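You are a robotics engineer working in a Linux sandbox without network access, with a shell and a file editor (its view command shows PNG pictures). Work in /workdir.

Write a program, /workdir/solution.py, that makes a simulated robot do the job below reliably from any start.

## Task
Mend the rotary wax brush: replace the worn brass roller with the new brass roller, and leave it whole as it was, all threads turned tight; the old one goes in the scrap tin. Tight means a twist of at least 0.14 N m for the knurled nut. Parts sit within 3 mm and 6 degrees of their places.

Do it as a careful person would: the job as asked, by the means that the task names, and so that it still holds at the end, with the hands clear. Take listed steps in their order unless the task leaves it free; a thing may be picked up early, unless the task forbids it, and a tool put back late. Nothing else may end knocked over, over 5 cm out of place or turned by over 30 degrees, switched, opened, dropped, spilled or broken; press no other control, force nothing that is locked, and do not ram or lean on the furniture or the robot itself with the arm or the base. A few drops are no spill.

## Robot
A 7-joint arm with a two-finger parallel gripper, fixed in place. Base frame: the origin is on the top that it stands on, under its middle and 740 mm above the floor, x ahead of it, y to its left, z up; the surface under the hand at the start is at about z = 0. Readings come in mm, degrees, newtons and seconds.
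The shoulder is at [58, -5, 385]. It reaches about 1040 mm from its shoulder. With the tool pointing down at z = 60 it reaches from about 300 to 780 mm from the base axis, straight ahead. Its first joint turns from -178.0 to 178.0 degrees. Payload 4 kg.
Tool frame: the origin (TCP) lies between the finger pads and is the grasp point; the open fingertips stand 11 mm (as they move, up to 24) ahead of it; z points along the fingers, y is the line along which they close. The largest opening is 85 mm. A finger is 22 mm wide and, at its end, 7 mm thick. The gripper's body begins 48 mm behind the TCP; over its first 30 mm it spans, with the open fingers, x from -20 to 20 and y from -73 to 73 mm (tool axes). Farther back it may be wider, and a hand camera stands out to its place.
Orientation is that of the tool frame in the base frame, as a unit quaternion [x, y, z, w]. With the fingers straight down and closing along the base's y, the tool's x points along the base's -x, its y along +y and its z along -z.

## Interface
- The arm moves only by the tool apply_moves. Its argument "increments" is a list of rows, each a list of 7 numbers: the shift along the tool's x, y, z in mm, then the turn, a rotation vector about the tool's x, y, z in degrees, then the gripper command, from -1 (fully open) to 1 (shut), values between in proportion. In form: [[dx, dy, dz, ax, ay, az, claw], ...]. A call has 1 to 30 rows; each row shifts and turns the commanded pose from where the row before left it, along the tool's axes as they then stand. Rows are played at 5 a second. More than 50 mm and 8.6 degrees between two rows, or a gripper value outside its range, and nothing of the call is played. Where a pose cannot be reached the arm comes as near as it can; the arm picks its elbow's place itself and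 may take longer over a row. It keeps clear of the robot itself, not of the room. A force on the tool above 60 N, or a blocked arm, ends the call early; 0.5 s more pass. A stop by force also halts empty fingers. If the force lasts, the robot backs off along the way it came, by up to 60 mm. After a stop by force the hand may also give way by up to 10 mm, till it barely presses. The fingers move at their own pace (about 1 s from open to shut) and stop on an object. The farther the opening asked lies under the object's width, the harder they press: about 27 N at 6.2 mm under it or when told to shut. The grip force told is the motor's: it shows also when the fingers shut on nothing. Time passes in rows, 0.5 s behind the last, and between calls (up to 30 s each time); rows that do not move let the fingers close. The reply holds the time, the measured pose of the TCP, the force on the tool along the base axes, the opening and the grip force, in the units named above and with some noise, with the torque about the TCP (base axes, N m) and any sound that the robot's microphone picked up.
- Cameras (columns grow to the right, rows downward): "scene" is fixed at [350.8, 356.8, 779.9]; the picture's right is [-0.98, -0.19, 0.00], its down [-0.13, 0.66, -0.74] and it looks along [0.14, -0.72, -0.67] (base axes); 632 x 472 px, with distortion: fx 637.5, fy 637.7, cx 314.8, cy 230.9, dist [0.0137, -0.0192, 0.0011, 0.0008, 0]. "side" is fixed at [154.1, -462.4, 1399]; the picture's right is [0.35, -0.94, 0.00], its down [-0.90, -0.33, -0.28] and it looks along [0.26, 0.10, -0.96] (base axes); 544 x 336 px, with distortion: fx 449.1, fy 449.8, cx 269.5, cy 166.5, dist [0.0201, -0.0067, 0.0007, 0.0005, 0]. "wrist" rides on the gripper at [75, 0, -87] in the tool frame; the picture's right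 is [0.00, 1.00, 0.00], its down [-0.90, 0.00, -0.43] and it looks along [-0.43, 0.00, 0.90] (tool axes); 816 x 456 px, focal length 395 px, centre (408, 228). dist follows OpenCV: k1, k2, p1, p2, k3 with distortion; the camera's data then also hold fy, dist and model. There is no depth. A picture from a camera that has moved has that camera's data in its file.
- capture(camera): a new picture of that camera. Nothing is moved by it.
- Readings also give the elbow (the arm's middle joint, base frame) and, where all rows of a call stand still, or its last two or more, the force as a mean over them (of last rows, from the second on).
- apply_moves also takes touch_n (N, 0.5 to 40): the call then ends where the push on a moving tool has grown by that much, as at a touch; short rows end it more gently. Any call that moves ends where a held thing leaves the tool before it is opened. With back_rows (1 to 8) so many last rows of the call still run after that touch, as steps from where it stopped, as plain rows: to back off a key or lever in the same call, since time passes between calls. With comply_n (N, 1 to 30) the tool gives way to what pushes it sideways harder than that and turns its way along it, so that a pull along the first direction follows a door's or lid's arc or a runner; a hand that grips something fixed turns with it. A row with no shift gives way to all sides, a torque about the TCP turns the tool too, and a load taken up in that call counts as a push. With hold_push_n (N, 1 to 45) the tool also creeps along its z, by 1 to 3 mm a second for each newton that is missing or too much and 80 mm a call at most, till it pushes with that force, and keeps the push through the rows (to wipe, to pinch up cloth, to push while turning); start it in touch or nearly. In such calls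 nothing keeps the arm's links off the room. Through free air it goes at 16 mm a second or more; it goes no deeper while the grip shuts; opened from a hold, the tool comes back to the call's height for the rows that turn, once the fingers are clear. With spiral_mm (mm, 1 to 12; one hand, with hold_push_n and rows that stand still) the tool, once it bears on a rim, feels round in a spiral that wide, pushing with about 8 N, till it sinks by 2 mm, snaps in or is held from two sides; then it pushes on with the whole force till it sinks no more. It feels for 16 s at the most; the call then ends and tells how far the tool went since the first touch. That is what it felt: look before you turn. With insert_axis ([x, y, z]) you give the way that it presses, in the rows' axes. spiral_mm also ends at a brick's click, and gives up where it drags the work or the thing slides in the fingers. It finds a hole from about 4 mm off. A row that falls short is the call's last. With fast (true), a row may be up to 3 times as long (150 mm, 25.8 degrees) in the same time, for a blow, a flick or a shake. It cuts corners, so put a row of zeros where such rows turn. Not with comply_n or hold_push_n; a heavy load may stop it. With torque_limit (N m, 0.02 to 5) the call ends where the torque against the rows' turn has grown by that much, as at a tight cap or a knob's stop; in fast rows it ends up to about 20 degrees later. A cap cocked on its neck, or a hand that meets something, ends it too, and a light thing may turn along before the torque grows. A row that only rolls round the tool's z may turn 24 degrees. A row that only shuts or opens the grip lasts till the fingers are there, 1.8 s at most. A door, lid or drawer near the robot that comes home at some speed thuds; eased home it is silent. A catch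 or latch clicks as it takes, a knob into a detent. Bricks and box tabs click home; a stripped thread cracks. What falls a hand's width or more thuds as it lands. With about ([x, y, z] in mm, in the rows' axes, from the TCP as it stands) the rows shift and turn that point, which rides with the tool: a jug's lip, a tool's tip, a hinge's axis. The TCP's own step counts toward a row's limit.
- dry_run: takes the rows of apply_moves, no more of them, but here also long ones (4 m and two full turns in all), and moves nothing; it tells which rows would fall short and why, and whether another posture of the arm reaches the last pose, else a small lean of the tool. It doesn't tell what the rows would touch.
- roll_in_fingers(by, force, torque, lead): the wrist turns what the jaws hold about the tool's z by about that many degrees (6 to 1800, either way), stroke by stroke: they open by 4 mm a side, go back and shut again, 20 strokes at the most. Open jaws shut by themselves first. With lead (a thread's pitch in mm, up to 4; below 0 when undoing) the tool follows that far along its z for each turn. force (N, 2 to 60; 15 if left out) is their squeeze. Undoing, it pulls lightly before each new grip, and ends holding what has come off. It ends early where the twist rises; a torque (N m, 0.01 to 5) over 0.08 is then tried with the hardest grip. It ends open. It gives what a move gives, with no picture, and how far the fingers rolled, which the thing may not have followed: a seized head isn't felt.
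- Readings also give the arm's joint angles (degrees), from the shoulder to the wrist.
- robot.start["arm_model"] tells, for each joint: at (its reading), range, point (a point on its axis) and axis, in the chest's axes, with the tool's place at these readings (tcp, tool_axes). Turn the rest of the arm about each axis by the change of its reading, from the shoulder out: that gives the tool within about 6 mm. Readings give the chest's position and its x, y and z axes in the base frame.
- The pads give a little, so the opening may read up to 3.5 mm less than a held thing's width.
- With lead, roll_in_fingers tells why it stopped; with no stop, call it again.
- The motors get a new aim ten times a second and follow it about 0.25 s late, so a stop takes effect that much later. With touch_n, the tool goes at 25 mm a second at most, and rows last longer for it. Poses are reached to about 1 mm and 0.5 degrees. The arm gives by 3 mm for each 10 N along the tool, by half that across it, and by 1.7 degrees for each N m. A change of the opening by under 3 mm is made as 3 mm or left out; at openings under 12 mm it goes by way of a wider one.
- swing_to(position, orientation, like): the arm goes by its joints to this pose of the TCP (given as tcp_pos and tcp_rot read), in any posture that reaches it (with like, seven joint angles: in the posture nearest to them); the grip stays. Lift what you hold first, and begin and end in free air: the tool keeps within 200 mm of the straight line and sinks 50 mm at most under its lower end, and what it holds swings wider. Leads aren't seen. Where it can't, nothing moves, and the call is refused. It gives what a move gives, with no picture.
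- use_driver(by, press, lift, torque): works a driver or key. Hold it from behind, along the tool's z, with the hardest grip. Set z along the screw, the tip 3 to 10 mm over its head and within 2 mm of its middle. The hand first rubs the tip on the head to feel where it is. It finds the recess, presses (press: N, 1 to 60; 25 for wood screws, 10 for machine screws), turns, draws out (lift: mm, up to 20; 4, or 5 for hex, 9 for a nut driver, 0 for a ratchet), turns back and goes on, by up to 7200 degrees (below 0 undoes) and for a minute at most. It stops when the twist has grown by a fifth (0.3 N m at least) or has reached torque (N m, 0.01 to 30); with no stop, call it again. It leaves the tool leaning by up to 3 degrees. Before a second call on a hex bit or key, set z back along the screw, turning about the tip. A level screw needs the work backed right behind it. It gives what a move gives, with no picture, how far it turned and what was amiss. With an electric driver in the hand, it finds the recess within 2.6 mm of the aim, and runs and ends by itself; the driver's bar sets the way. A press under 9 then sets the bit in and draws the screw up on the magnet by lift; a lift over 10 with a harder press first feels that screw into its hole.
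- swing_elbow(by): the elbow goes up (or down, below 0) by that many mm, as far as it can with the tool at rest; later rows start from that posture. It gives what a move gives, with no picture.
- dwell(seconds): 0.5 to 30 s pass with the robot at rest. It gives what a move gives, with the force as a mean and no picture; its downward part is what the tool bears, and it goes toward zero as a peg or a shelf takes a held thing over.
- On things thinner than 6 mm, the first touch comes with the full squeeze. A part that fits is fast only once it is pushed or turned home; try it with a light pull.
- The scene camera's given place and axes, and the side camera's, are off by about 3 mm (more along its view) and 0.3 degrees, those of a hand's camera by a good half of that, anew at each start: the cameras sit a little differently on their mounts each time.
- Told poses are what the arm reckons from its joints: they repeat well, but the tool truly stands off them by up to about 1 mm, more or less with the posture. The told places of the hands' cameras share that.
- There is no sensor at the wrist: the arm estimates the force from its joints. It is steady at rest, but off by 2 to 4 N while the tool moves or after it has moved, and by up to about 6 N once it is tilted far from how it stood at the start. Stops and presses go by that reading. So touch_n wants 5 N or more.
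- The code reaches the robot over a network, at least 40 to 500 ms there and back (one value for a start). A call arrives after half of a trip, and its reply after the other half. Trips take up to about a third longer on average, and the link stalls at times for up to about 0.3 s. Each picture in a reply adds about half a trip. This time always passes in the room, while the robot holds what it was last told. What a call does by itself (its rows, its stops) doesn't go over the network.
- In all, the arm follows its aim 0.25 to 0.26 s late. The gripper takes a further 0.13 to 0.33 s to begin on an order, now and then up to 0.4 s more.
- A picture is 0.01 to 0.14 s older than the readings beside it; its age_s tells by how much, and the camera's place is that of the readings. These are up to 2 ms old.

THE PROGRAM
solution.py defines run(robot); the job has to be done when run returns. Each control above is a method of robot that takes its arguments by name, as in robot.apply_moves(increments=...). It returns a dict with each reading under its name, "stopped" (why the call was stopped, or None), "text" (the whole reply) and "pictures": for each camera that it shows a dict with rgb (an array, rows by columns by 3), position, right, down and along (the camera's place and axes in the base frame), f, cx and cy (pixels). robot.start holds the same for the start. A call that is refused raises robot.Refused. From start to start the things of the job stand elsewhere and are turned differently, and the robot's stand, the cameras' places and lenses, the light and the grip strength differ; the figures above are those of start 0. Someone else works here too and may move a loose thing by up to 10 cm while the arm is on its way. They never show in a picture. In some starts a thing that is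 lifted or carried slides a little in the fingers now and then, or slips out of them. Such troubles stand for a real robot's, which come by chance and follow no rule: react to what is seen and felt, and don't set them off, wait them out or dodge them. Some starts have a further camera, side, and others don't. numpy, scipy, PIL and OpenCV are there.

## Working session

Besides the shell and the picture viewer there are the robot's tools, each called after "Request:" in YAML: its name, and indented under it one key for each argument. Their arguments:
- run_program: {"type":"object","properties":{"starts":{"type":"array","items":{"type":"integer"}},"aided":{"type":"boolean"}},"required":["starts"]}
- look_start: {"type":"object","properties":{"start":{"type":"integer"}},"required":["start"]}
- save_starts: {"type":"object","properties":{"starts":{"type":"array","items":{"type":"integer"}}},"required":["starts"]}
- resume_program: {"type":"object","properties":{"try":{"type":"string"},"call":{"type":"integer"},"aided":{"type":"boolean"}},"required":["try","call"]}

Start 0 reads:
t: 0.0
tcp_pos: [449.1, -305.8, 406.9]
tcp_rot: [-0.001, 1.0, 0.0, -0.001]
ft_force: [-0.1, -0.1, -0.1]
moment: [0.01, -0.03, 0.0]
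opening: 85.2
grasp_force: 0.0
joint angles: [-23.7, 26.6, 24.3, 73.3, -10.7, 82.4, -132.8]
elbow: [233.0, -81.8, 759.9]
chest position: [0.1, 0.0, 384.7]
chest axes: [[1.0, 0.0004, 0.0], [-0.0004, 1.0, 0.0], [0.0, 0.0, 1.0]]
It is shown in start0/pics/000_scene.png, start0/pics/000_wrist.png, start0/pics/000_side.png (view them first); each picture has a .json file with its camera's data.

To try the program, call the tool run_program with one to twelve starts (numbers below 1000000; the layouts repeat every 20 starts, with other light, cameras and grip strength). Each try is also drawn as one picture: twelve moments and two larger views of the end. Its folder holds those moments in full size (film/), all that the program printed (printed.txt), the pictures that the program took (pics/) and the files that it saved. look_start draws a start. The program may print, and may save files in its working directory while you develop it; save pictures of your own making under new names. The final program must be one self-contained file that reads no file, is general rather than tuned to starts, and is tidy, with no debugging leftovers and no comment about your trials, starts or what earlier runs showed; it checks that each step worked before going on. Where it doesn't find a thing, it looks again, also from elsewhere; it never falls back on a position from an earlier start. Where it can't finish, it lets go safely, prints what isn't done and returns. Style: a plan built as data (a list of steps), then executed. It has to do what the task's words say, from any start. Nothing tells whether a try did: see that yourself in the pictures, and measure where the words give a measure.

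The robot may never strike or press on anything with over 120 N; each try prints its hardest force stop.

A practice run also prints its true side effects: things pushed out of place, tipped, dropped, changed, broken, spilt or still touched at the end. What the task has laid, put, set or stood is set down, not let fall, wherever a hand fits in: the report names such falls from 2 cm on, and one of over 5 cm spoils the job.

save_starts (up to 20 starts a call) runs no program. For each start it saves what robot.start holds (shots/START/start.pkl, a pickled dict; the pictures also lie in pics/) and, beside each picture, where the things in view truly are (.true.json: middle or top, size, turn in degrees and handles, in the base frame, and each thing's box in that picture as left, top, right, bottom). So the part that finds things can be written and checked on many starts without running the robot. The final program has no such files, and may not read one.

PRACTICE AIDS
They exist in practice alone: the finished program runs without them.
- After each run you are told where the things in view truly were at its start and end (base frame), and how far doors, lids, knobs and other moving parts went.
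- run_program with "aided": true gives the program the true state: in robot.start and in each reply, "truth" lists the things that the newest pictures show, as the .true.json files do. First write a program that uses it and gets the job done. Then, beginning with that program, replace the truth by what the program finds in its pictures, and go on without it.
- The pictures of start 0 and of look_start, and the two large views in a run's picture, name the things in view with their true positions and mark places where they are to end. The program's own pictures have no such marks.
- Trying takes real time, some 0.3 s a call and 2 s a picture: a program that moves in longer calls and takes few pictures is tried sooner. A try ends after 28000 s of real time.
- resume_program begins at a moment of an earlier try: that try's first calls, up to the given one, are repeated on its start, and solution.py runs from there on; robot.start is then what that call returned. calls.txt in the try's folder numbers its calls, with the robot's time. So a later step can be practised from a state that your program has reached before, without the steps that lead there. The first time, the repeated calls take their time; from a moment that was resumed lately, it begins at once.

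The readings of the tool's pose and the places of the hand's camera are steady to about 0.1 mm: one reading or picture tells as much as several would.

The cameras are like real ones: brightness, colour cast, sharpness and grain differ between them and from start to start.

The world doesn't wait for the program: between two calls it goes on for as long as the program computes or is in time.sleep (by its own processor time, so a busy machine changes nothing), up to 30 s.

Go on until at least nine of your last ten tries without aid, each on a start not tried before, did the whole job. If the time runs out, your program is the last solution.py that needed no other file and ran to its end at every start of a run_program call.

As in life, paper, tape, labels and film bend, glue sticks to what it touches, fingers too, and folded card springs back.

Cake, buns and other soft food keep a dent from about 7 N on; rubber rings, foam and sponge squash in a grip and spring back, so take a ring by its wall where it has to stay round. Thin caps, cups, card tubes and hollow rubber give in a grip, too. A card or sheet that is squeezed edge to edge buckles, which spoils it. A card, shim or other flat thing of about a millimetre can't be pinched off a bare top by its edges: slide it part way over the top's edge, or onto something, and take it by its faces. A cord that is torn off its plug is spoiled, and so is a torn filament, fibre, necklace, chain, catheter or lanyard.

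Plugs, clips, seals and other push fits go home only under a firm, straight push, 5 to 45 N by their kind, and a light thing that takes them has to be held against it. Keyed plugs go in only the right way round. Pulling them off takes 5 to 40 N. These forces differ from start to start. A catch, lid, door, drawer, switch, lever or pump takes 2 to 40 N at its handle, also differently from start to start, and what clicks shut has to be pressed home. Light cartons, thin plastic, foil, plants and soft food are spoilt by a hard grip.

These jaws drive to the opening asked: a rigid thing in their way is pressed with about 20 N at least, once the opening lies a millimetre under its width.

```bash
cd /workdir; ls -laR . | head -50; cat start0/pics/*.json; nproc; python3 -c "import cv2,scipy,numpy;print(cv2.__version__,scipy.__version__,numpy.__version__)"
```

```text
.:
total 16
drwxr-xr-x  4 agent agent 4096 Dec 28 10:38 .
drwxr-xr-x 22 root  root  4096 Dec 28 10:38 ..
drwxr-xr-x  2 agent agent 4096 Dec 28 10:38 pics
drwxr-xr-x  3 agent agent 4096 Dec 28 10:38 start0

./pics:
total 8
drwxr-xr-x 2 agent agent 4096 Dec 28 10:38 .
drwxr-xr-x 4 agent agent 4096 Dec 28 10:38 ..

./start0:
total 12
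drwxr-xr-x 3 agent agent 4096 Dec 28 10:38 .
drwxr-xr-x 4 agent agent 4096 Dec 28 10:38 ..
drwxr-xr-x 2 agent agent 4096 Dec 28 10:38 pics

./start0/pics:
total 1252
drwxr-xr-x 2 agent agent   4096 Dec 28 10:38 .
drwxr-xr-x 3 agent agent   4096 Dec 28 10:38 ..
-rw-r--r-- 1 agent agent    272 Jan  1  1970 000_scene.json
-rw-r--r-- 1 agent agent 496177 Jan  1  1970 000_scene.png
-rw-r--r-- 1 agent agent    275 Jan  1  1970 000_side.json
-rw-r--r-- 1 agent agent 292548 Jan  1  1970 000_side.png
-rw-r--r-- 1 agent agent    191 Jan  1  1970 000_wrist.json
-rw-r--r-- 1 agent agent 463717 Jan  1  1970 000_wrist.png
{"position": [350.8, 356.8, 779.9], "right": [-0.9814, -0.1919, 0.0], "down": [-0.1295, 0.6621, -0.7382], "along": [0.1417, -0.7245, -0.6746], "f": 637.5, "cx": 314.8, "cy": 230.9, "fy": 637.7, "dist": [0.0137, -0.0192, 0.0011, 0.0008, 0], "model": "radial", "age_s": 0.1}{"position": [154.1, -462.4, 1399.0], "right": [0.3452, -0.9385, 0.0], "down": [-0.9014, -0.3315, -0.2785], "along": [0.2614, 0.0961, -0.9604], "f": 449.1, "cx": 269.5, "cy": 166.5, "fy": 449.8, "dist": [0.0201, -0.0067, 0.0007, 0.0005, 0], "model": "radial", "age_s": 0.098}{"position": [373.1, -306.7, 494.6], "right": [-0.0006, 1.0, 0.0013], "down": [0.9028, -0.0, 0.4302], "along": [0.4302, 0.0014, -0.9028], "f": 395.3, "cx": 408.0, "cy": 228.0, "age_s": 0.103}2
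4.12.0 1.16.1 2.3.5
```

View /workdir/start0/pics/000_scene.png

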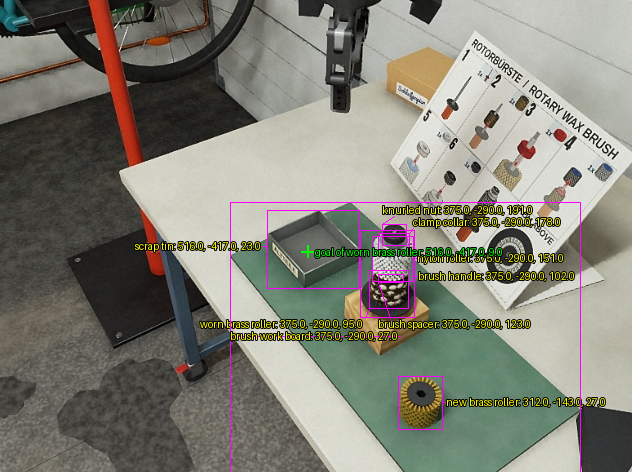

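View /workdir/start0/pics/000_wrist.png

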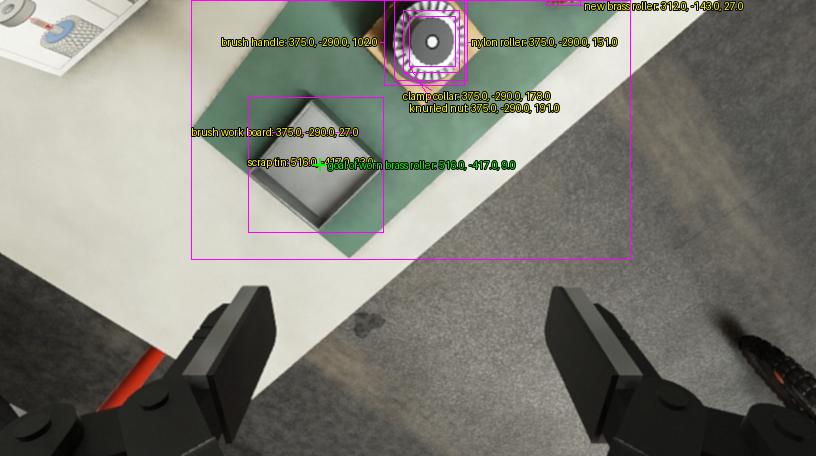

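View /workdir/start0/pics/000_side.png

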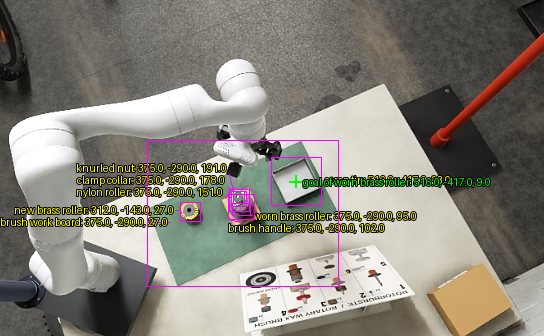

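Request:
save_starts:
  starts: [0,1,2,3,4,5,6,7,8,9,10,11,12,13,14,15,16,17,18,19]

```text
shots/0: start.pkl, pics/000_scene.true.json, pics/000_wrist.true.json, pics/000_side.true.json
shots/1: start.pkl, pics/000_scene.true.json, pics/000_wrist.true.json, pics/000_side.true.json
shots/2: start.pkl, pics/000_scene.true.json, pics/000_wrist.true.json, pics/000_side.true.json
shots/3: start.pkl, pics/000_scene.true.json, pics/000_wrist.true.json, pics/000_side.true.json
shots/4: start.pkl, pics/000_scene.true.json, pics/000_wrist.true.json, pics/000_side.true.json
shots/5: start.pkl, pics/000_scene.true.json, pics/000_wrist.true.json, pics/000_side.true.json
shots/6: start.pkl, pics/000_scene.true.json, pics/000_wrist.true.json, pics/000_side.true.json
shots/7: start.pkl, pics/000_scene.true.json, pics/000_wrist.true.json, pics/000_side.true.json
shots/8: start.pkl, pics/000_scene.true.json, pics/000_wrist.true.json, pics/000_side.true.json
shots/9: start.pkl, pics/000_scene.true.json, pics/000_wrist.true.json, pics/000_side.true.json
shots/10: start.pkl, pics/000_scene.true.json, pics/000_wrist.true.json, pics/000_side.true.json
shots/11: start.pkl, pics/000_scene.true.json, pics/000_wrist.true.json, pics/000_side.true.json
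shots/12: start.pkl, pics/000_scene.true.json, pics/000_wrist.true.json, pics/000_side.true.json
shots/13: start.pkl, pics/000_scene.true.json, pics/000_wrist.true.json, pics/000_side.true.json
shots/14: start.pkl, pics/000_scene.true.json, pics/000_wrist.true.json, pics/000_side.true.json
shots/15: start.pkl, pics/000_scene.true.json, pics/000_wrist.true.json, pics/000_side.true.json
shots/16: start.pkl, pics/000_scene.true.json, pics/000_wrist.true.json, pics/000_side.true.json
shots/17: start.pkl, pics/000_scene.true.json, pics/000_wrist.true.json, pics/000_side.true.json
shots/18: start.pkl, pics/000_scene.true.json, pics/000_wrist.true.json, pics/000_side.true.json
shots/19: start.pkl, pics/000_scene.true.json, pics/000_wrist.true.json, pics/000_side.true.json
```

```bash
cd /workdir; ls shots/0 shots/0/pics; cat shots/0/pics/000_scene.true.json; echo; python3 -c "
import pickle
d=pickle.load(open('shots/0/start.pkl','rb'))
for k,v in d.items():
    if k=='pictures':
        for c,p in v.items(): print(c,{a:(b if a!='rgb' else b.shape) for a,b in p.items()})
    else: print(k,repr(v))
"
```

```text
shots/0:
pics
start.pkl

shots/0/pics:
000_scene.json
000_scene.png
000_scene.true.json
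000_side.json
000_side.png
000_side.true.json
000_wrist.json
000_wrist.png
000_wrist.true.json
{"time_s": 0.0, "things": [{"name": "new brass roller", "centre": [312.0, -143.0, 27.0], "size": [54.0, 54.0, 44.0], "yaw": -77.0, "tilt": 0, "foot_top_z": [5.0, 49.0], "box": [398, 376, 442, 429]}, {"name": "brush spacer", "centre": [375.0, -290.0, 123.0], "size": [36.0, 36.0, 12.0], "yaw": 135.0, "tilt": 0, "foot_top_z": [117.0, 129.0], "box": [378, 274, 403, 282]}, {"name": "nylon roller", "centre": [375.0, -290.0, 151.0], "size": [54.0, 54.0, 44.0], "yaw": 135.0, "tilt": 0, "foot_top_z": [129.0, 173.0], "box": [372, 236, 413, 281]}, {"name": "clamp collar", "centre": [375.0, -290.0, 178.0], "size": [40.0, 40.0, 10.0], "yaw": 135.0, "tilt": 0, "foot_top_z": [173.0, 183.0], "box": [378, 233, 409, 255]}, {"name": "knurled nut", "centre": [375.0, -290.0, 191.0], "size": [30.0, 30.0, 15.0], "yaw": 135.0, "tilt": 0, "foot_top_z": [184.0, 199.0], "box": [382, 224, 406, 245]}, {"name": "worn brass roller", "centre": [375.0, -290.0, 95.0], "size": [54.0, 54.0, 44.0], "yaw": 135.0, "tilt": 0, "foot_top_z": [73.0, 117.0], "box": [369, 270, 408, 308]}, {"name": "scrap tin", "top": [516.0, -417.0, 9.0], "size": [112.0, 102.0], "yaw": 135.0}, {"name": "brush handle", "centre": [375.0, -290.0, 102.0], "size": [80.0, 80.0, 193.0], "yaw": 135.0, "tilt": 0, "foot_top_z": [5.0, 198.0], "box": [360, 230, 414, 317]}, {"name": "brush work board", "centre": [375.0, -290.0, 27.0], "size": [540.0, 260.0, 53.0], "yaw": 135.0, "tilt": 0, "foot_top_z": [0.0, 53.0], "box": [230, 202, 580, 473]}, {"name": "scrap tin", "centre": [516.0, -417.0, 23.0], "size": [120.0, 110.0, 35.0], "yaw": 135.0, "tilt": 0, "foot_top_z": [5.0, 40.0], "box": [267, 210, 359, 288]}]}
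stopped None
text 't: 0.0\ntcp_pos: [449.1, -305.8, 406.9]\ntcp_rot: [-0.001, 1.0, 0.0, -0.001]\nft_force: [-0.1, -0.1, -0.1]\nmoment: [0.01, -0.03, 0.0]\nopening: 85.2\ngrasp_force: 0.0\njoint angles: [-23.7, 26.6, 24.3, 73.3, -10.7, 82.4, -132.8]\nelbow: [233.0, -81.8, 759.9]\nchest position: [0.1, 0.0, 384.7]\nchest axes: [[1.0, 0.0004, 0.0], [-0.0004, 1.0, 0.0], [0.0, 0.0, 1.0]]'
t 0.0
tcp_pos [449.1, -305.8, 406.9]
tcp_rot [-0.001, 1.0, 0.0, -0.001]
ft_force [-0.1, -0.1, -0.1]
moment [0.01, -0.03, 0.0]
opening 85.2
grasp_force 0.0
joint angles [-23.7, 26.6, 24.3, 73.3, -10.7, 82.4, -132.8]
elbow [233.0, -81.8, 759.9]
chest position [0.1, 0.0, 384.7]
chest axes [[1.0, 0.0004, 0.0], [-0.0004, 1.0, 0.0], [0.0, 0.0, 1.0]]
scene {'position': array([350.8, 356.8, 779.9]), 'right': array([-0.9814, -0.1919,  0.    ]), 'down': array([-0.1295,  0.6621, -0.7382]), 'along': array([ 0.1417, -0.7245, -0.6746]), 'f': 637.5, 'cx': 314.8, 'cy': 230.9, 'fy': 637.7, 'dist': array([ 0.0137, -0.0192,  0.0011,  0.0008,  0.    ]), 'model': 'radial', 'age_s': 0.1, 'rgb': (472, 632, 3)}
wrist {'position': array([ 373.1, -306.7,  494.6]), 'right': array([-6.0e-04,  1.0e+00,  1.3e-03]), 'down': array([ 0.9028, -0.    ,  0.4302]), 'along': array([ 0.4302,  0.0014, -0.9028]), 'f': 395.3, 'cx': 408.0, 'cy': 228.0, 'age_s': 0.103, 'rgb': (456, 816, 3)}
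side {'position': array([ 154.1, -462.4, 1399. ]), 'right': array([ 0.3452, -0.9385,  0.    ]), 'down': array([-0.9014, -0.3315, -0.2785]), 'along': array([ 0.2614,  0.0961, -0.9604]), 'f': 449.1, 'cx': 269.5, 'cy': 166.5, 'fy': 449.8, 'dist': array([ 0.0201, -0.0067,  0.0007,  0.0005,  0.    ]), 'model': 'radial', 'age_s': 0.098, 'rgb': (336, 544, 3)}
arm_model {'at': [-23.73, 26.65, 24.28, 73.25, -10.71, 82.37, -132.83], 'range': [[-175.0, 175.0], [-126.0, 126.0], [-175.0, 175.0], [2.0, 145.0], [-175.0, 175.0], [-117.0, 117.0], [-175.0, 175.0]], 'point': [[60.0, 0.0, -128.3], [57.8, -4.9, 0.0], [141.6, -48.7, 188.1], [232.5, -82.3, 374.9], [377.5, -229.4, 345.8], [449.0, -306.2, 331.7], [449.0, -306.0, 164.2]], 'axis': [[0.0, 0.0, 1.0], [0.4024, 0.9154, 0.0], [-0.4106, 0.1805, -0.8938], [0.7033, 0.6865, -0.1844], [-0.674, 0.7265, 0.1339], [0.7331, 0.6802, -0.0002], [0.0009, -0.0007, 1.0]], 'slides': [False, False, False, False, False, False, False], 'tcp': [448.9, -305.9, 22.2], 'tool_axes': [[-1.0, -0.0005, 0.0009], [-0.0005, 1.0, 0.0007], [-0.0009, 0.0007, -1.0]]}
```

```bash
cd /workdir; python3 -c "
import pickle,json,numpy as np,cv2
ims=[];iw=[]
for s in range(20):
    d=pickle.load(open(f'shots/{s}/start.pkl','rb'))
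    t=json.load(open(f'shots/{s}/pics/000_scene.true.json'))['things']
    print(s,d['tcp_pos'],d['tcp_rot'],d['joint angles'],{c:p['rgb'].shape for c,p in d['pictures'].items()},d['pictures']['scene']['position'])
    for x in t:
        if 'centre' in x: print('    ',x['name'],x['centre'],x['size'],x['yaw'],x['foot_top_z'])
    ims.append(cv2.resize(d['pictures']['scene']['rgb'][:,:,::-1],(480,360)))
    iw.append(cv2.resize(d['pictures']['wrist']['rgb'][:,:,::-1],(480,268)))
cv2.imwrite('m_scene.png',np.vstack([np.hstack(ims[i*4:i*4+4]) for i in range(5)]))
cv2.imwrite('m_wrist.png',np.vstack([np.hstack(iw[i*4:i*4+4]) for i in range(5)]))
"
```

```text
0 [449.1, -305.8, 406.9] [-0.001, 1.0, 0.0, -0.001] [-23.7, 26.6, 24.3, 73.3, -10.7, 82.4, -132.8] {'scene': (472, 632, 3), 'wrist': (456, 816, 3), 'side': (336, 544, 3)} [350.8 356.8 779.9]
     new brass roller [312.0, -143.0, 27.0] [54.0, 54.0, 44.0] -77.0 [5.0, 49.0]
     brush spacer [375.0, -290.0, 123.0] [36.0, 36.0, 12.0] 135.0 [117.0, 129.0]
     nylon roller [375.0, -290.0, 151.0] [54.0, 54.0, 44.0] 135.0 [129.0, 173.0]
     clamp collar [375.0, -290.0, 178.0] [40.0, 40.0, 10.0] 135.0 [173.0, 183.0]
     knurled nut [375.0, -290.0, 191.0] [30.0, 30.0, 15.0] 135.0 [184.0, 199.0]
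     worn brass roller [375.0, -290.0, 95.0] [54.0, 54.0, 44.0] 135.0 [73.0, 117.0]
     brush handle [375.0, -290.0, 102.0] [80.0, 80.0, 193.0] 135.0 [5.0, 198.0]
     brush work board [375.0, -290.0, 27.0] [540.0, 260.0, 53.0] 135.0 [0.0, 53.0]
     scrap tin [516.0, -417.0, 23.0] [120.0, 110.0, 35.0] 135.0 [5.0, 40.0]
1 [453.7, -299.7, 406.1] [0.001, 1.0, -0.001, 0.001] [-22.7, 26.6, 24.5, 73.6, -10.8, 82.0, -133.7] {'scene': (472, 632, 3), 'wrist': (456, 816, 3), 'side': (336, 544, 3)} [566.5 115.3 732.2]
     new brass roller [177.0, -220.0, 27.0] [54.0, 54.0, 44.0] 126.0 [5.0, 49.0]
     brush spacer [160.0, -470.0, 123.0] [36.0, 36.0, 12.0] 90.0 [117.0, 129.0]
     nylon roller [160.0, -470.0, 151.0] [54.0, 54.0, 44.0] 90.0 [129.0, 173.0]
     clamp collar [160.0, -470.0, 178.0] [40.0, 40.0, 10.0] 90.0 [173.0, 183.0]
     knurled nut [160.0, -470.0, 191.0] [30.0, 30.0, 15.0] 90.0 [184.0, 199.0]
     worn brass roller [160.0, -470.0, 95.0] [54.0, 54.0, 44.0] 90.0 [73.0, 117.0]
2 [436.3, -50.1, 432.0] [-0.001, 1.0, 0.001, 0.0] [-136.1, -41.2, -77.1, 89.5, -40.6, 98.9, -124.4] {'scene': (472, 632, 3), 'wrist': (456, 816, 3), 'side': (336, 544, 3)} [1036.3 -331.7  740.8]
     new brass roller [234.0, -160.0, 27.0] [54.0, 54.0, 44.0] 169.0 [5.0, 49.0]
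     brush spacer [375.0, -290.0, 123.0] [36.0, 36.0, 12.0] 135.0 [117.0, 129.0]
     nylon roller [375.0, -290.0, 151.0] [54.0, 54.0, 44.0] 135.0 [129.0, 173.0]
     clamp collar [375.0, -290.0, 178.0] [40.0, 40.0, 10.0] 135.0 [173.0, 183.0]
     knurled nut [375.0, -290.0, 191.0] [30.0, 30.0, 15.0] 135.0 [184.0, 199.0]
     worn brass roller [375.0, -290.0, 95.0] [54.0, 54.0, 44.0] 135.0 [73.0, 117.0]
3 [422.8, -181.5, 452.7] [-0.002, 1.0, -0.001, -0.001] [-1.9, 13.6, 32.6, 84.0, -7.2, 84.6, -145.3] {'scene': (472, 632, 3), 'wrist': (456, 816, 3), 'side': (336, 544, 3)} [276.8 262.9 794.6]
     new brass roller [431.0, -180.0, 27.0] [54.0, 54.0, 44.0] 24.0 [5.0, 49.0]
     brush spacer [410.0, -325.0, 123.0] [36.0, 36.0, 12.0] 135.0 [117.0, 129.0]
     nylon roller [410.0, -325.0, 151.0] [54.0, 54.0, 44.0] 135.0 [129.0, 173.0]
     clamp collar [410.0, -325.0, 178.0] [40.0, 40.0, 10.0] 135.0 [173.0, 183.0]
     knurled nut [410.0, -325.0, 191.0] [30.0, 30.0, 15.0] 135.0 [184.0, 199.0]
     worn brass roller [410.0, -325.0, 95.0] [54.0, 54.0, 44.0] 135.0 [73.0, 117.0]
     brush handle [410.0, -325.0, 102.0] [80.0, 80.0, 193.0] 135.0 [5.0, 198.0]
4 [526.4, 135.1, 400.0] [0.0, 1.0, 0.0, 0.0] [-14.7, 35.0, -56.7, 74.4, 28.8, 85.3, 140.8] {'scene': (472, 632, 3), 'wrist': (456, 816, 3), 'side': (336, 544, 3)} [1239.5 -106.7  650.5]
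     new brass roller [352.0, -242.0, 27.0] [54.0, 54.0, 44.0] -9.0 [5.0, 49.0]
     brush spacer [481.0, -254.0, 123.0] [36.0, 36.0, 12.0] 135.0 [117.0, 129.0]
     nylon roller [481.0, -254.0, 151.0] [54.0, 54.0, 44.0] 135.0 [129.0, 173.0]
     clamp collar [481.0, -254.0, 178.0] [40.0, 40.0, 10.0] 135.0 [173.0, 183.0]
     knurled nut [481.0, -254.0, 191.0] [30.0, 30.0, 15.0] 135.0 [184.0, 199.0]
     worn brass roller [481.0, -254.0, 95.0] [54.0, 54.0, 44.0] 135.0 [73.0, 117.0]
5 [460.7, -32.5, 404.9] [0.0, 1.0, 0.0, 0.0] [122.2, -43.5, 82.9, 92.8, 43.1, 92.8, 140.7] {'scene': (472, 632, 3), 'wrist': (456, 816, 3), 'side': (336, 544, 3)} [1144.9 -421.7  739.2]
     new brass roller [356.0, -26.0, 27.0] [54.0, 54.0, 44.0] 80.0 [5.0, 49.0]
     brush spacer [481.0, -254.0, 123.0] [36.0, 36.0, 12.0] 135.0 [117.0, 129.0]
     nylon roller [481.0, -254.0, 151.0] [54.0, 54.0, 44.0] 135.0 [129.0, 173.0]
     clamp collar [481.0, -254.0, 178.0] [40.0, 40.0, 10.0] 135.0 [173.0, 183.0]
     knurled nut [481.0, -254.0, 191.0] [30.0, 30.0, 15.0] 135.0 [184.0, 199.0]
     worn brass roller [481.0, -254.0, 95.0] [54.0, 54.0, 44.0] 135.0 [73.0, 117.0]
     brush handle [481.0, -254.0, 102.0] [80.0, 80.0, 193.0] 135.0 [5.0, 198.0]
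6 [371.3, -307.3, 375.1] [0.0, 1.0, 0.0, 0.001] [-42.0, 19.1, 4.0, 89.0, -1.4, 71.9, -133.8] {'scene': (472, 632, 3), 'wrist': (456, 816, 3), 'side': (336, 544, 3)} [1039.9 -237.5  771.2]
     new brass roller [310.0, -141.0, 27.0] [54.0, 54.0, 44.0] 145.0 [5.0, 49.0]
     brush spacer [375.0, -290.0, 123.0] [36.0, 36.0, 12.0] 135.0 [117.0, 129.0]
     nylon roller [375.0, -290.0, 151.0] [54.0, 54.0, 44.0] 135.0 [129.0, 173.0]
     clamp collar [375.0, -290.0, 178.0] [40.0, 40.0, 10.0] 135.0 [173.0, 183.0]
     knurled nut [375.0, -290.0, 191.0] [30.0, 30.0, 15.0] 135.0 [184.0, 199.0]
     worn brass roller [375.0, -290.0, 95.0] [54.0, 54.0, 44.0] 135.0 [73.0, 117.0]
     brush handle [375.0, -290.0, 102.0] [80.0, 80.0, 193.0] 135.0 [5.0, 198.0]
     brush work board [375.0, -290.0, 27.0] [540.0, 260.0, 53.0] 135.0 [0.0, 53.0]
     scrap tin [516.0, -417.0, 23.0] [120.0, 110.0, 35.0] 135.0 [5.0, 40.0]
     wax brush leaflet [258.0, -579.0, 133.0] [420.0, 193.0, 265.0] 144.0 [0.0, 265.0]
7 [75.5, 368.5, 435.5] [-0.001, 1.0, 0.001, 0.0] [85.9, 8.1, -1.7, 92.2, 0.2, 79.5, 92.4] {'scene': (472, 632, 3), 'wrist': (456, 816, 3), 'side': (336, 544, 3)} [ 613.2 1110.6  624. ]
     new brass roller [325.0, 694.0, 27.0] [54.0, 54.0, 44.0] 41.0 [5.0, 49.0]
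     brush spacer [310.0, 430.0, 123.0] [36.0, 36.0, 12.0] 90.0 [117.0, 129.0]
     nylon roller [310.0, 430.0, 151.0] [54.0, 54.0, 44.0] 90.0 [129.0, 173.0]
     clamp collar [310.0, 430.0, 178.0] [40.0, 40.0, 10.0] 90.0 [173.0, 183.0]
     knurled nut [310.0, 430.0, 191.0] [30.0, 30.0, 15.0] 90.0 [184.0, 199.0]
     worn brass roller [310.0, 430.0, 95.0] [54.0, 54.0, 44.0] 90.0 [73.0, 117.0]
     wax brush leaflet [-7.0, 452.0, 133.0] [420.0, 193.0, 265.0] 96.0 [0.0, 265.0]
8 [457.9, 40.2, 402.5] [0.001, 1.0, 0.0, 0.001] [-37.9, 24.5, -63.8, 90.6, 22.3, 78.8, 151.8] {'scene': (472, 632, 3), 'wrist': (456, 816, 3), 'side': (336, 544, 3)} [-13.7 681.8 623.4]
     new brass roller [396.0, 268.0, 27.0] [54.0, 54.0, 44.0] -95.0 [5.0, 49.0]
     brush spacer [520.0, 260.0, 123.0] [36.0, 36.0, 12.0] 180.0 [117.0, 129.0]
     nylon roller [520.0, 260.0, 151.0] [54.0, 54.0, 44.0] -180.0 [129.0, 173.0]
     clamp collar [520.0, 260.0, 178.0] [40.0, 40.0, 10.0] -180.0 [173.0, 183.0]
     knurled nut [520.0, 260.0, 191.0] [30.0, 30.0, 15.0] 180.0 [184.0, 199.0]
     worn brass roller [520.0, 260.0, 95.0] [54.0, 54.0, 44.0] 180.0 [73.0, 117.0]
     wax brush leaflet [635.0, -26.0, 133.0] [420.0, 193.0, 265.0] 172.0 [0.0, 265.0]
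     brush handle [520.0, 260.0, 102.0] [80.0, 80.0, 193.0] -180.0 [5.0, 198.0]
9 [456.4, 43.1, 452.7] [0.0, 1.0, 0.0, 0.001] [-42.8, 35.0, -88.1, 83.0, 35.2, 94.6, 138.4] {'scene': (472, 632, 3), 'wrist': (456, 816, 3), 'side': (336, 544, 3)} [1153.4 -450.6  675.5]
     new brass roller [435.0, -111.0, 27.0] [54.0, 54.0, 44.0] -66.0 [5.0, 49.0]
     brush spacer [516.0, -219.0, 123.0] [36.0, 36.0, 12.0] 135.0 [117.0, 129.0]
     nylon roller [516.0, -219.0, 151.0] [54.0, 54.0, 44.0] 135.0 [129.0, 173.0]
     clamp collar [516.0, -219.0, 178.0] [40.0, 40.0, 10.0] 135.0 [173.0, 183.0]
     knurled nut [516.0, -219.0, 191.0] [30.0, 30.0, 15.0] 135.0 [184.0, 199.0]
     worn brass roller [516.0, -219.0, 95.0] [54.0, 54.0, 44.0] 135.0 [73.0, 117.0]
10 [163.5, -429.9, 439.0] [0.0, 1.0, 0.0, 0.0] [-61.8, 18.2, 21.3, 79.3, -6.6, 83.7, -97.1] {'scene': (472, 632, 3), 'wrist': (456, 816, 3), 'side': (336, 544, 3)} [ 94.8 144.4 794.5]
     new brass roller [337.0, -256.0, 27.0] [54.0, 54.0, 44.0] -10.0 [5.0, 49.0]
     brush spacer [446.0, -290.0, 123.0] [36.0, 36.0, 12.0] 135.0 [117.0, 129.0]
     nylon roller [446.0, -290.0, 151.0] [54.0, 54.0, 44.0] 135.0 [129.0, 173.0]
     clamp collar [446.0, -290.0, 178.0] [40.0, 40.0, 10.0] 135.0 [173.0, 183.0]
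     knurled nut [446.0, -290.0, 191.0] [30.0, 30.0, 15.0] 135.0 [184.0, 199.0]
     worn brass roller [446.0, -290.0, 95.0] [54.0, 54.0, 44.0] 135.0 [73.0, 117.0]
     wax brush leaflet [277.0, -576.0, 133.0] [420.0, 193.0, 265.0] 155.0 [0.0, 265.0]
11 [288.2, -319.9, 425.5] [0.001, 1.0, 0.0, 0.001] [-48.9, 11.4, 7.3, 90.0, -1.5, 78.6, -123.7] {'scene': (472, 632, 3), 'wrist': (456, 816, 3), 'side': (336, 544, 3)} [291.4 352.1 756.5]
     new brass roller [320.0, -112.0, 27.0] [54.0, 54.0, 44.0] -53.0 [5.0, 49.0]
     brush spacer [481.0, -184.0, 123.0] [36.0, 36.0, 12.0] 135.0 [117.0, 129.0]
     nylon roller [481.0, -184.0, 151.0] [54.0, 54.0, 44.0] 135.0 [129.0, 173.0]
     clamp collar [481.0, -184.0, 178.0] [40.0, 40.0, 10.0] 135.0 [173.0, 183.0]
     knurled nut [481.0, -184.0, 191.0] [30.0, 30.0, 15.0] 135.0 [184.0, 199.0]
     worn brass roller [481.0, -184.0, 95.0] [54.0, 54.0, 44.0] 135.0 [73.0, 117.0]
     wax brush leaflet [277.0, -413.0, 133.0] [420.0, 193.0, 265.0] 136.0 [0.0, 265.0]
     brush handle [481.0, -184.0, 102.0] [80.0, 80.0, 193.0] 135.0 [5.0, 198.0]
12 [-203.8, -316.4, 424.1] [0.0, 1.0, 0.0, 0.0] [-127.0, 14.1, 3.9, 86.8, -1.0, 79.1, -49.1] {'scene': (472, 632, 3), 'wrist': (456, 816, 3), 'side': (336, 544, 3)} [487.8  25.5 796.4]
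     new brass roller [112.0, -240.0, 27.0] [54.0, 54.0, 44.0] 109.0 [5.0, 49.0]
     brush spacer [10.0, -420.0, 123.0] [36.0, 36.0, 12.0] 90.0 [117.0, 129.0]
     nylon roller [10.0, -420.0, 151.0] [54.0, 54.0, 44.0] 90.0 [129.0, 173.0]
     clamp collar [10.0, -420.0, 178.0] [40.0, 40.0, 10.0] 90.0 [173.0, 183.0]
     knurled nut [10.0, -420.0, 191.0] [30.0, 30.0, 15.0] 90.0 [184.0, 199.0]
     worn brass roller [10.0, -420.0, 95.0] [54.0, 54.0, 44.0] 90.0 [73.0, 117.0]
     wax brush leaflet [-276.0, -331.0, 133.0] [420.0, 193.0, 265.0] 82.0 [0.0, 265.0]
     brush handle [10.0, -420.0, 102.0] [80.0, 80.0, 193.0] 90.0 [5.0, 198.0]
13 [394.1, -237.3, 421.5] [-0.001, 1.0, 0.0, 0.0] [-16.7, 14.3, 24.7, 88.1, -6.0, 78.9, -138.0] {'scene': (472, 632, 3), 'wrist': (456, 816, 3), 'side': (336, 544, 3)} [529.2 243.4 899.7]
     new brass roller [377.0, -225.0, 27.0] [54.0, 54.0, 44.0] 20.0 [5.0, 49.0]
     nylon roller [481.0, -254.0, 151.0] [54.0, 54.0, 44.0] 135.0 [129.0, 173.0]
     clamp collar [481.0, -254.0, 178.0] [40.0, 40.0, 10.0] 135.0 [173.0, 183.0]
     knurled nut [481.0, -254.0, 191.0] [30.0, 30.0, 15.0] 135.0 [184.0, 199.0]
     worn brass roller [481.0, -254.0, 95.0] [54.0, 54.0, 44.0] 135.0 [73.0, 117.0]
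     brush handle [481.0, -254.0, 102.0] [80.0, 80.0, 193.0] 135.0 [5.0, 198.0]
     wax brush leaflet [251.0, -388.0, 133.0] [420.0, 193.0, 265.0] 135.0 [0.0, 265.0]
     brush work board [481.0, -254.0, 27.0] [540.0, 260.0, 53.0] 135.0 [0.0, 53.0]
14 [246.1, 395.3, 389.5] [0.0, 1.0, 0.0, 0.0] [60.6, 18.8, -5.5, 86.9, 1.8, 74.4, 113.7] {'scene': (472, 632, 3), 'wrist': (456, 816, 3), 'side': (336, 544, 3)} [1113.7  857.5 1116.3]
     new brass roller [308.0, 378.0, 27.0] [54.0, 54.0, 44.0] -78.0 [5.0, 49.0]
     brush spacer [470.0, 310.0, 123.0] [36.0, 36.0, 12.0] 180.0 [117.0, 129.0]
     nylon roller [470.0, 310.0, 151.0] [54.0, 54.0, 44.0] -180.0 [129.0, 173.0]
     clamp collar [470.0, 310.0, 178.0] [40.0, 40.0, 10.0] -180.0 [173.0, 183.0]
     knurled nut [470.0, 310.0, 191.0] [30.0, 30.0, 15.0] 180.0 [184.0, 199.0]
     worn brass roller [470.0, 310.0, 95.0] [54.0, 54.0, 44.0] 180.0 [73.0, 117.0]
     brush handle [470.0, 310.0, 102.0] [80.0, 80.0, 193.0] -180.0 [5.0, 198.0]
     brush work board [470.0, 310.0, 27.0] [540.0, 260.0, 53.0] -180.0 [0.0, 53.0]
15 [444.6, 64.4, 456.8] [0.001, 1.0, 0.0, 0.001] [-41.0, 34.7, -90.1, 83.8, 34.9, 95.1, 134.4] {'scene': (472, 632, 3), 'wrist': (456, 816, 3), 'side': (336, 544, 3)} [ 945.4 -251.3  888.1]
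     new brass roller [323.0, -81.0, 27.0] [54.0, 54.0, 44.0] 110.0 [5.0, 49.0]
     brush spacer [375.0, -290.0, 123.0] [36.0, 36.0, 12.0] 135.0 [117.0, 129.0]
     nylon roller [375.0, -290.0, 151.0] [54.0, 54.0, 44.0] 135.0 [129.0, 173.0]
     clamp collar [375.0, -290.0, 178.0] [40.0, 40.0, 10.0] 135.0 [173.0, 183.0]
     knurled nut [375.0, -290.0, 191.0] [30.0, 30.0, 15.0] 135.0 [184.0, 199.0]
     worn brass roller [375.0, -290.0, 95.0] [54.0, 54.0, 44.0] 135.0 [73.0, 117.0]
16 [420.2, 29.1, 451.5] [0.0, 1.0, 0.0, 0.0] [123.1, -34.7, 79.1, 92.4, 34.1, 94.1, 136.6] {'scene': (472, 632, 3), 'wrist': (456, 816, 3), 'side': (336, 544, 3)} [1195.5 -210.9  693.8]
     new brass roller [380.0, -75.0, 27.0] [54.0, 54.0, 44.0] -169.0 [5.0, 49.0]
     brush spacer [410.0, -254.0, 123.0] [36.0, 36.0, 12.0] 135.0 [117.0, 129.0]
     nylon roller [410.0, -254.0, 151.0] [54.0, 54.0, 44.0] 135.0 [129.0, 173.0]
     clamp collar [410.0, -254.0, 178.0] [40.0, 40.0, 10.0] 135.0 [173.0, 183.0]
     knurled nut [410.0, -254.0, 191.0] [30.0, 30.0, 15.0] 135.0 [184.0, 199.0]
     worn brass roller [410.0, -254.0, 95.0] [54.0, 54.0, 44.0] 135.0 [73.0, 117.0]
17 [-151.9, -344.1, 444.3] [0.0, 1.0, 0.0, 0.0] [-118.9, 12.6, 3.8, 85.0, -0.8, 82.4, -57.3] {'scene': (472, 632, 3), 'wrist': (456, 816, 3), 'side': (336, 544, 3)} [603.3 -15.  616.6]
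     new brass roller [34.0, -264.0, 27.0] [54.0, 54.0, 44.0] -85.0 [5.0, 49.0]
     brush spacer [60.0, -520.0, 123.0] [36.0, 36.0, 12.0] 90.0 [117.0, 129.0]
     nylon roller [60.0, -520.0, 151.0] [54.0, 54.0, 44.0] 90.0 [129.0, 173.0]
     clamp collar [60.0, -520.0, 178.0] [40.0, 40.0, 10.0] 90.0 [173.0, 183.0]
     knurled nut [60.0, -520.0, 191.0] [30.0, 30.0, 15.0] 90.0 [184.0, 199.0]
     worn brass roller [60.0, -520.0, 95.0] [54.0, 54.0, 44.0] 90.0 [73.0, 117.0]
     wax brush leaflet [-230.0, -462.0, 133.0] [420.0, 193.0, 265.0] 77.0 [0.0, 265.0]
18 [499.2, 149.9, 378.1] [-0.002, 1.0, 0.001, 0.002] [-10.0, 29.4, -46.5, 82.3, 21.4, 77.2, 142.7] {'scene': (472, 632, 3), 'wrist': (456, 816, 3), 'side': (336, 544, 3)} [1056.4 -444.4  830.6]
     new brass roller [409.0, -112.0, 27.0] [54.0, 54.0, 44.0] -32.0 [5.0, 49.0]
     nylon roller [481.0, -254.0, 151.0] [54.0, 54.0, 44.0] 135.0 [129.0, 173.0]
     clamp collar [481.0, -254.0, 178.0] [40.0, 40.0, 10.0] 135.0 [173.0, 183.0]
     knurled nut [481.0, -254.0, 191.0] [30.0, 30.0, 15.0] 135.0 [184.0, 199.0]
     worn brass roller [481.0, -254.0, 95.0] [54.0, 54.0, 44.0] 135.0 [73.0, 117.0]
19 [242.9, -390.2, 421.8] [-0.001, 1.0, 0.0, 0.0] [-62.0, 16.8, 4.3, 83.6, -1.3, 79.7, -113.6] {'scene': (472, 632, 3), 'wrist': (456, 816, 3), 'side': (336, 544, 3)} [ 941.9 -174.4  825.5]
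     new brass roller [231.0, -187.0, 27.0] [54.0, 54.0, 44.0] -12.0 [5.0, 49.0]
     nylon roller [375.0, -219.0, 151.0] [54.0, 54.0, 44.0] 135.0 [129.0, 173.0]
     clamp collar [375.0, -219.0, 178.0] [40.0, 40.0, 10.0] 135.0 [173.0, 183.0]
     knurled nut [375.0, -219.0, 191.0] [30.0, 30.0, 15.0] 135.0 [184.0, 199.0]
     worn brass roller [375.0, -219.0, 95.0] [54.0, 54.0, 44.0] 135.0 [73.0, 117.0]
     wax brush leaflet [184.0, -483.0, 133.0] [420.0, 193.0, 265.0] 145.0 [0.0, 265.0]
     brush handle [375.0, -219.0, 102.0] [80.0, 80.0, 193.0] 135.0 [5.0, 198.0]
```

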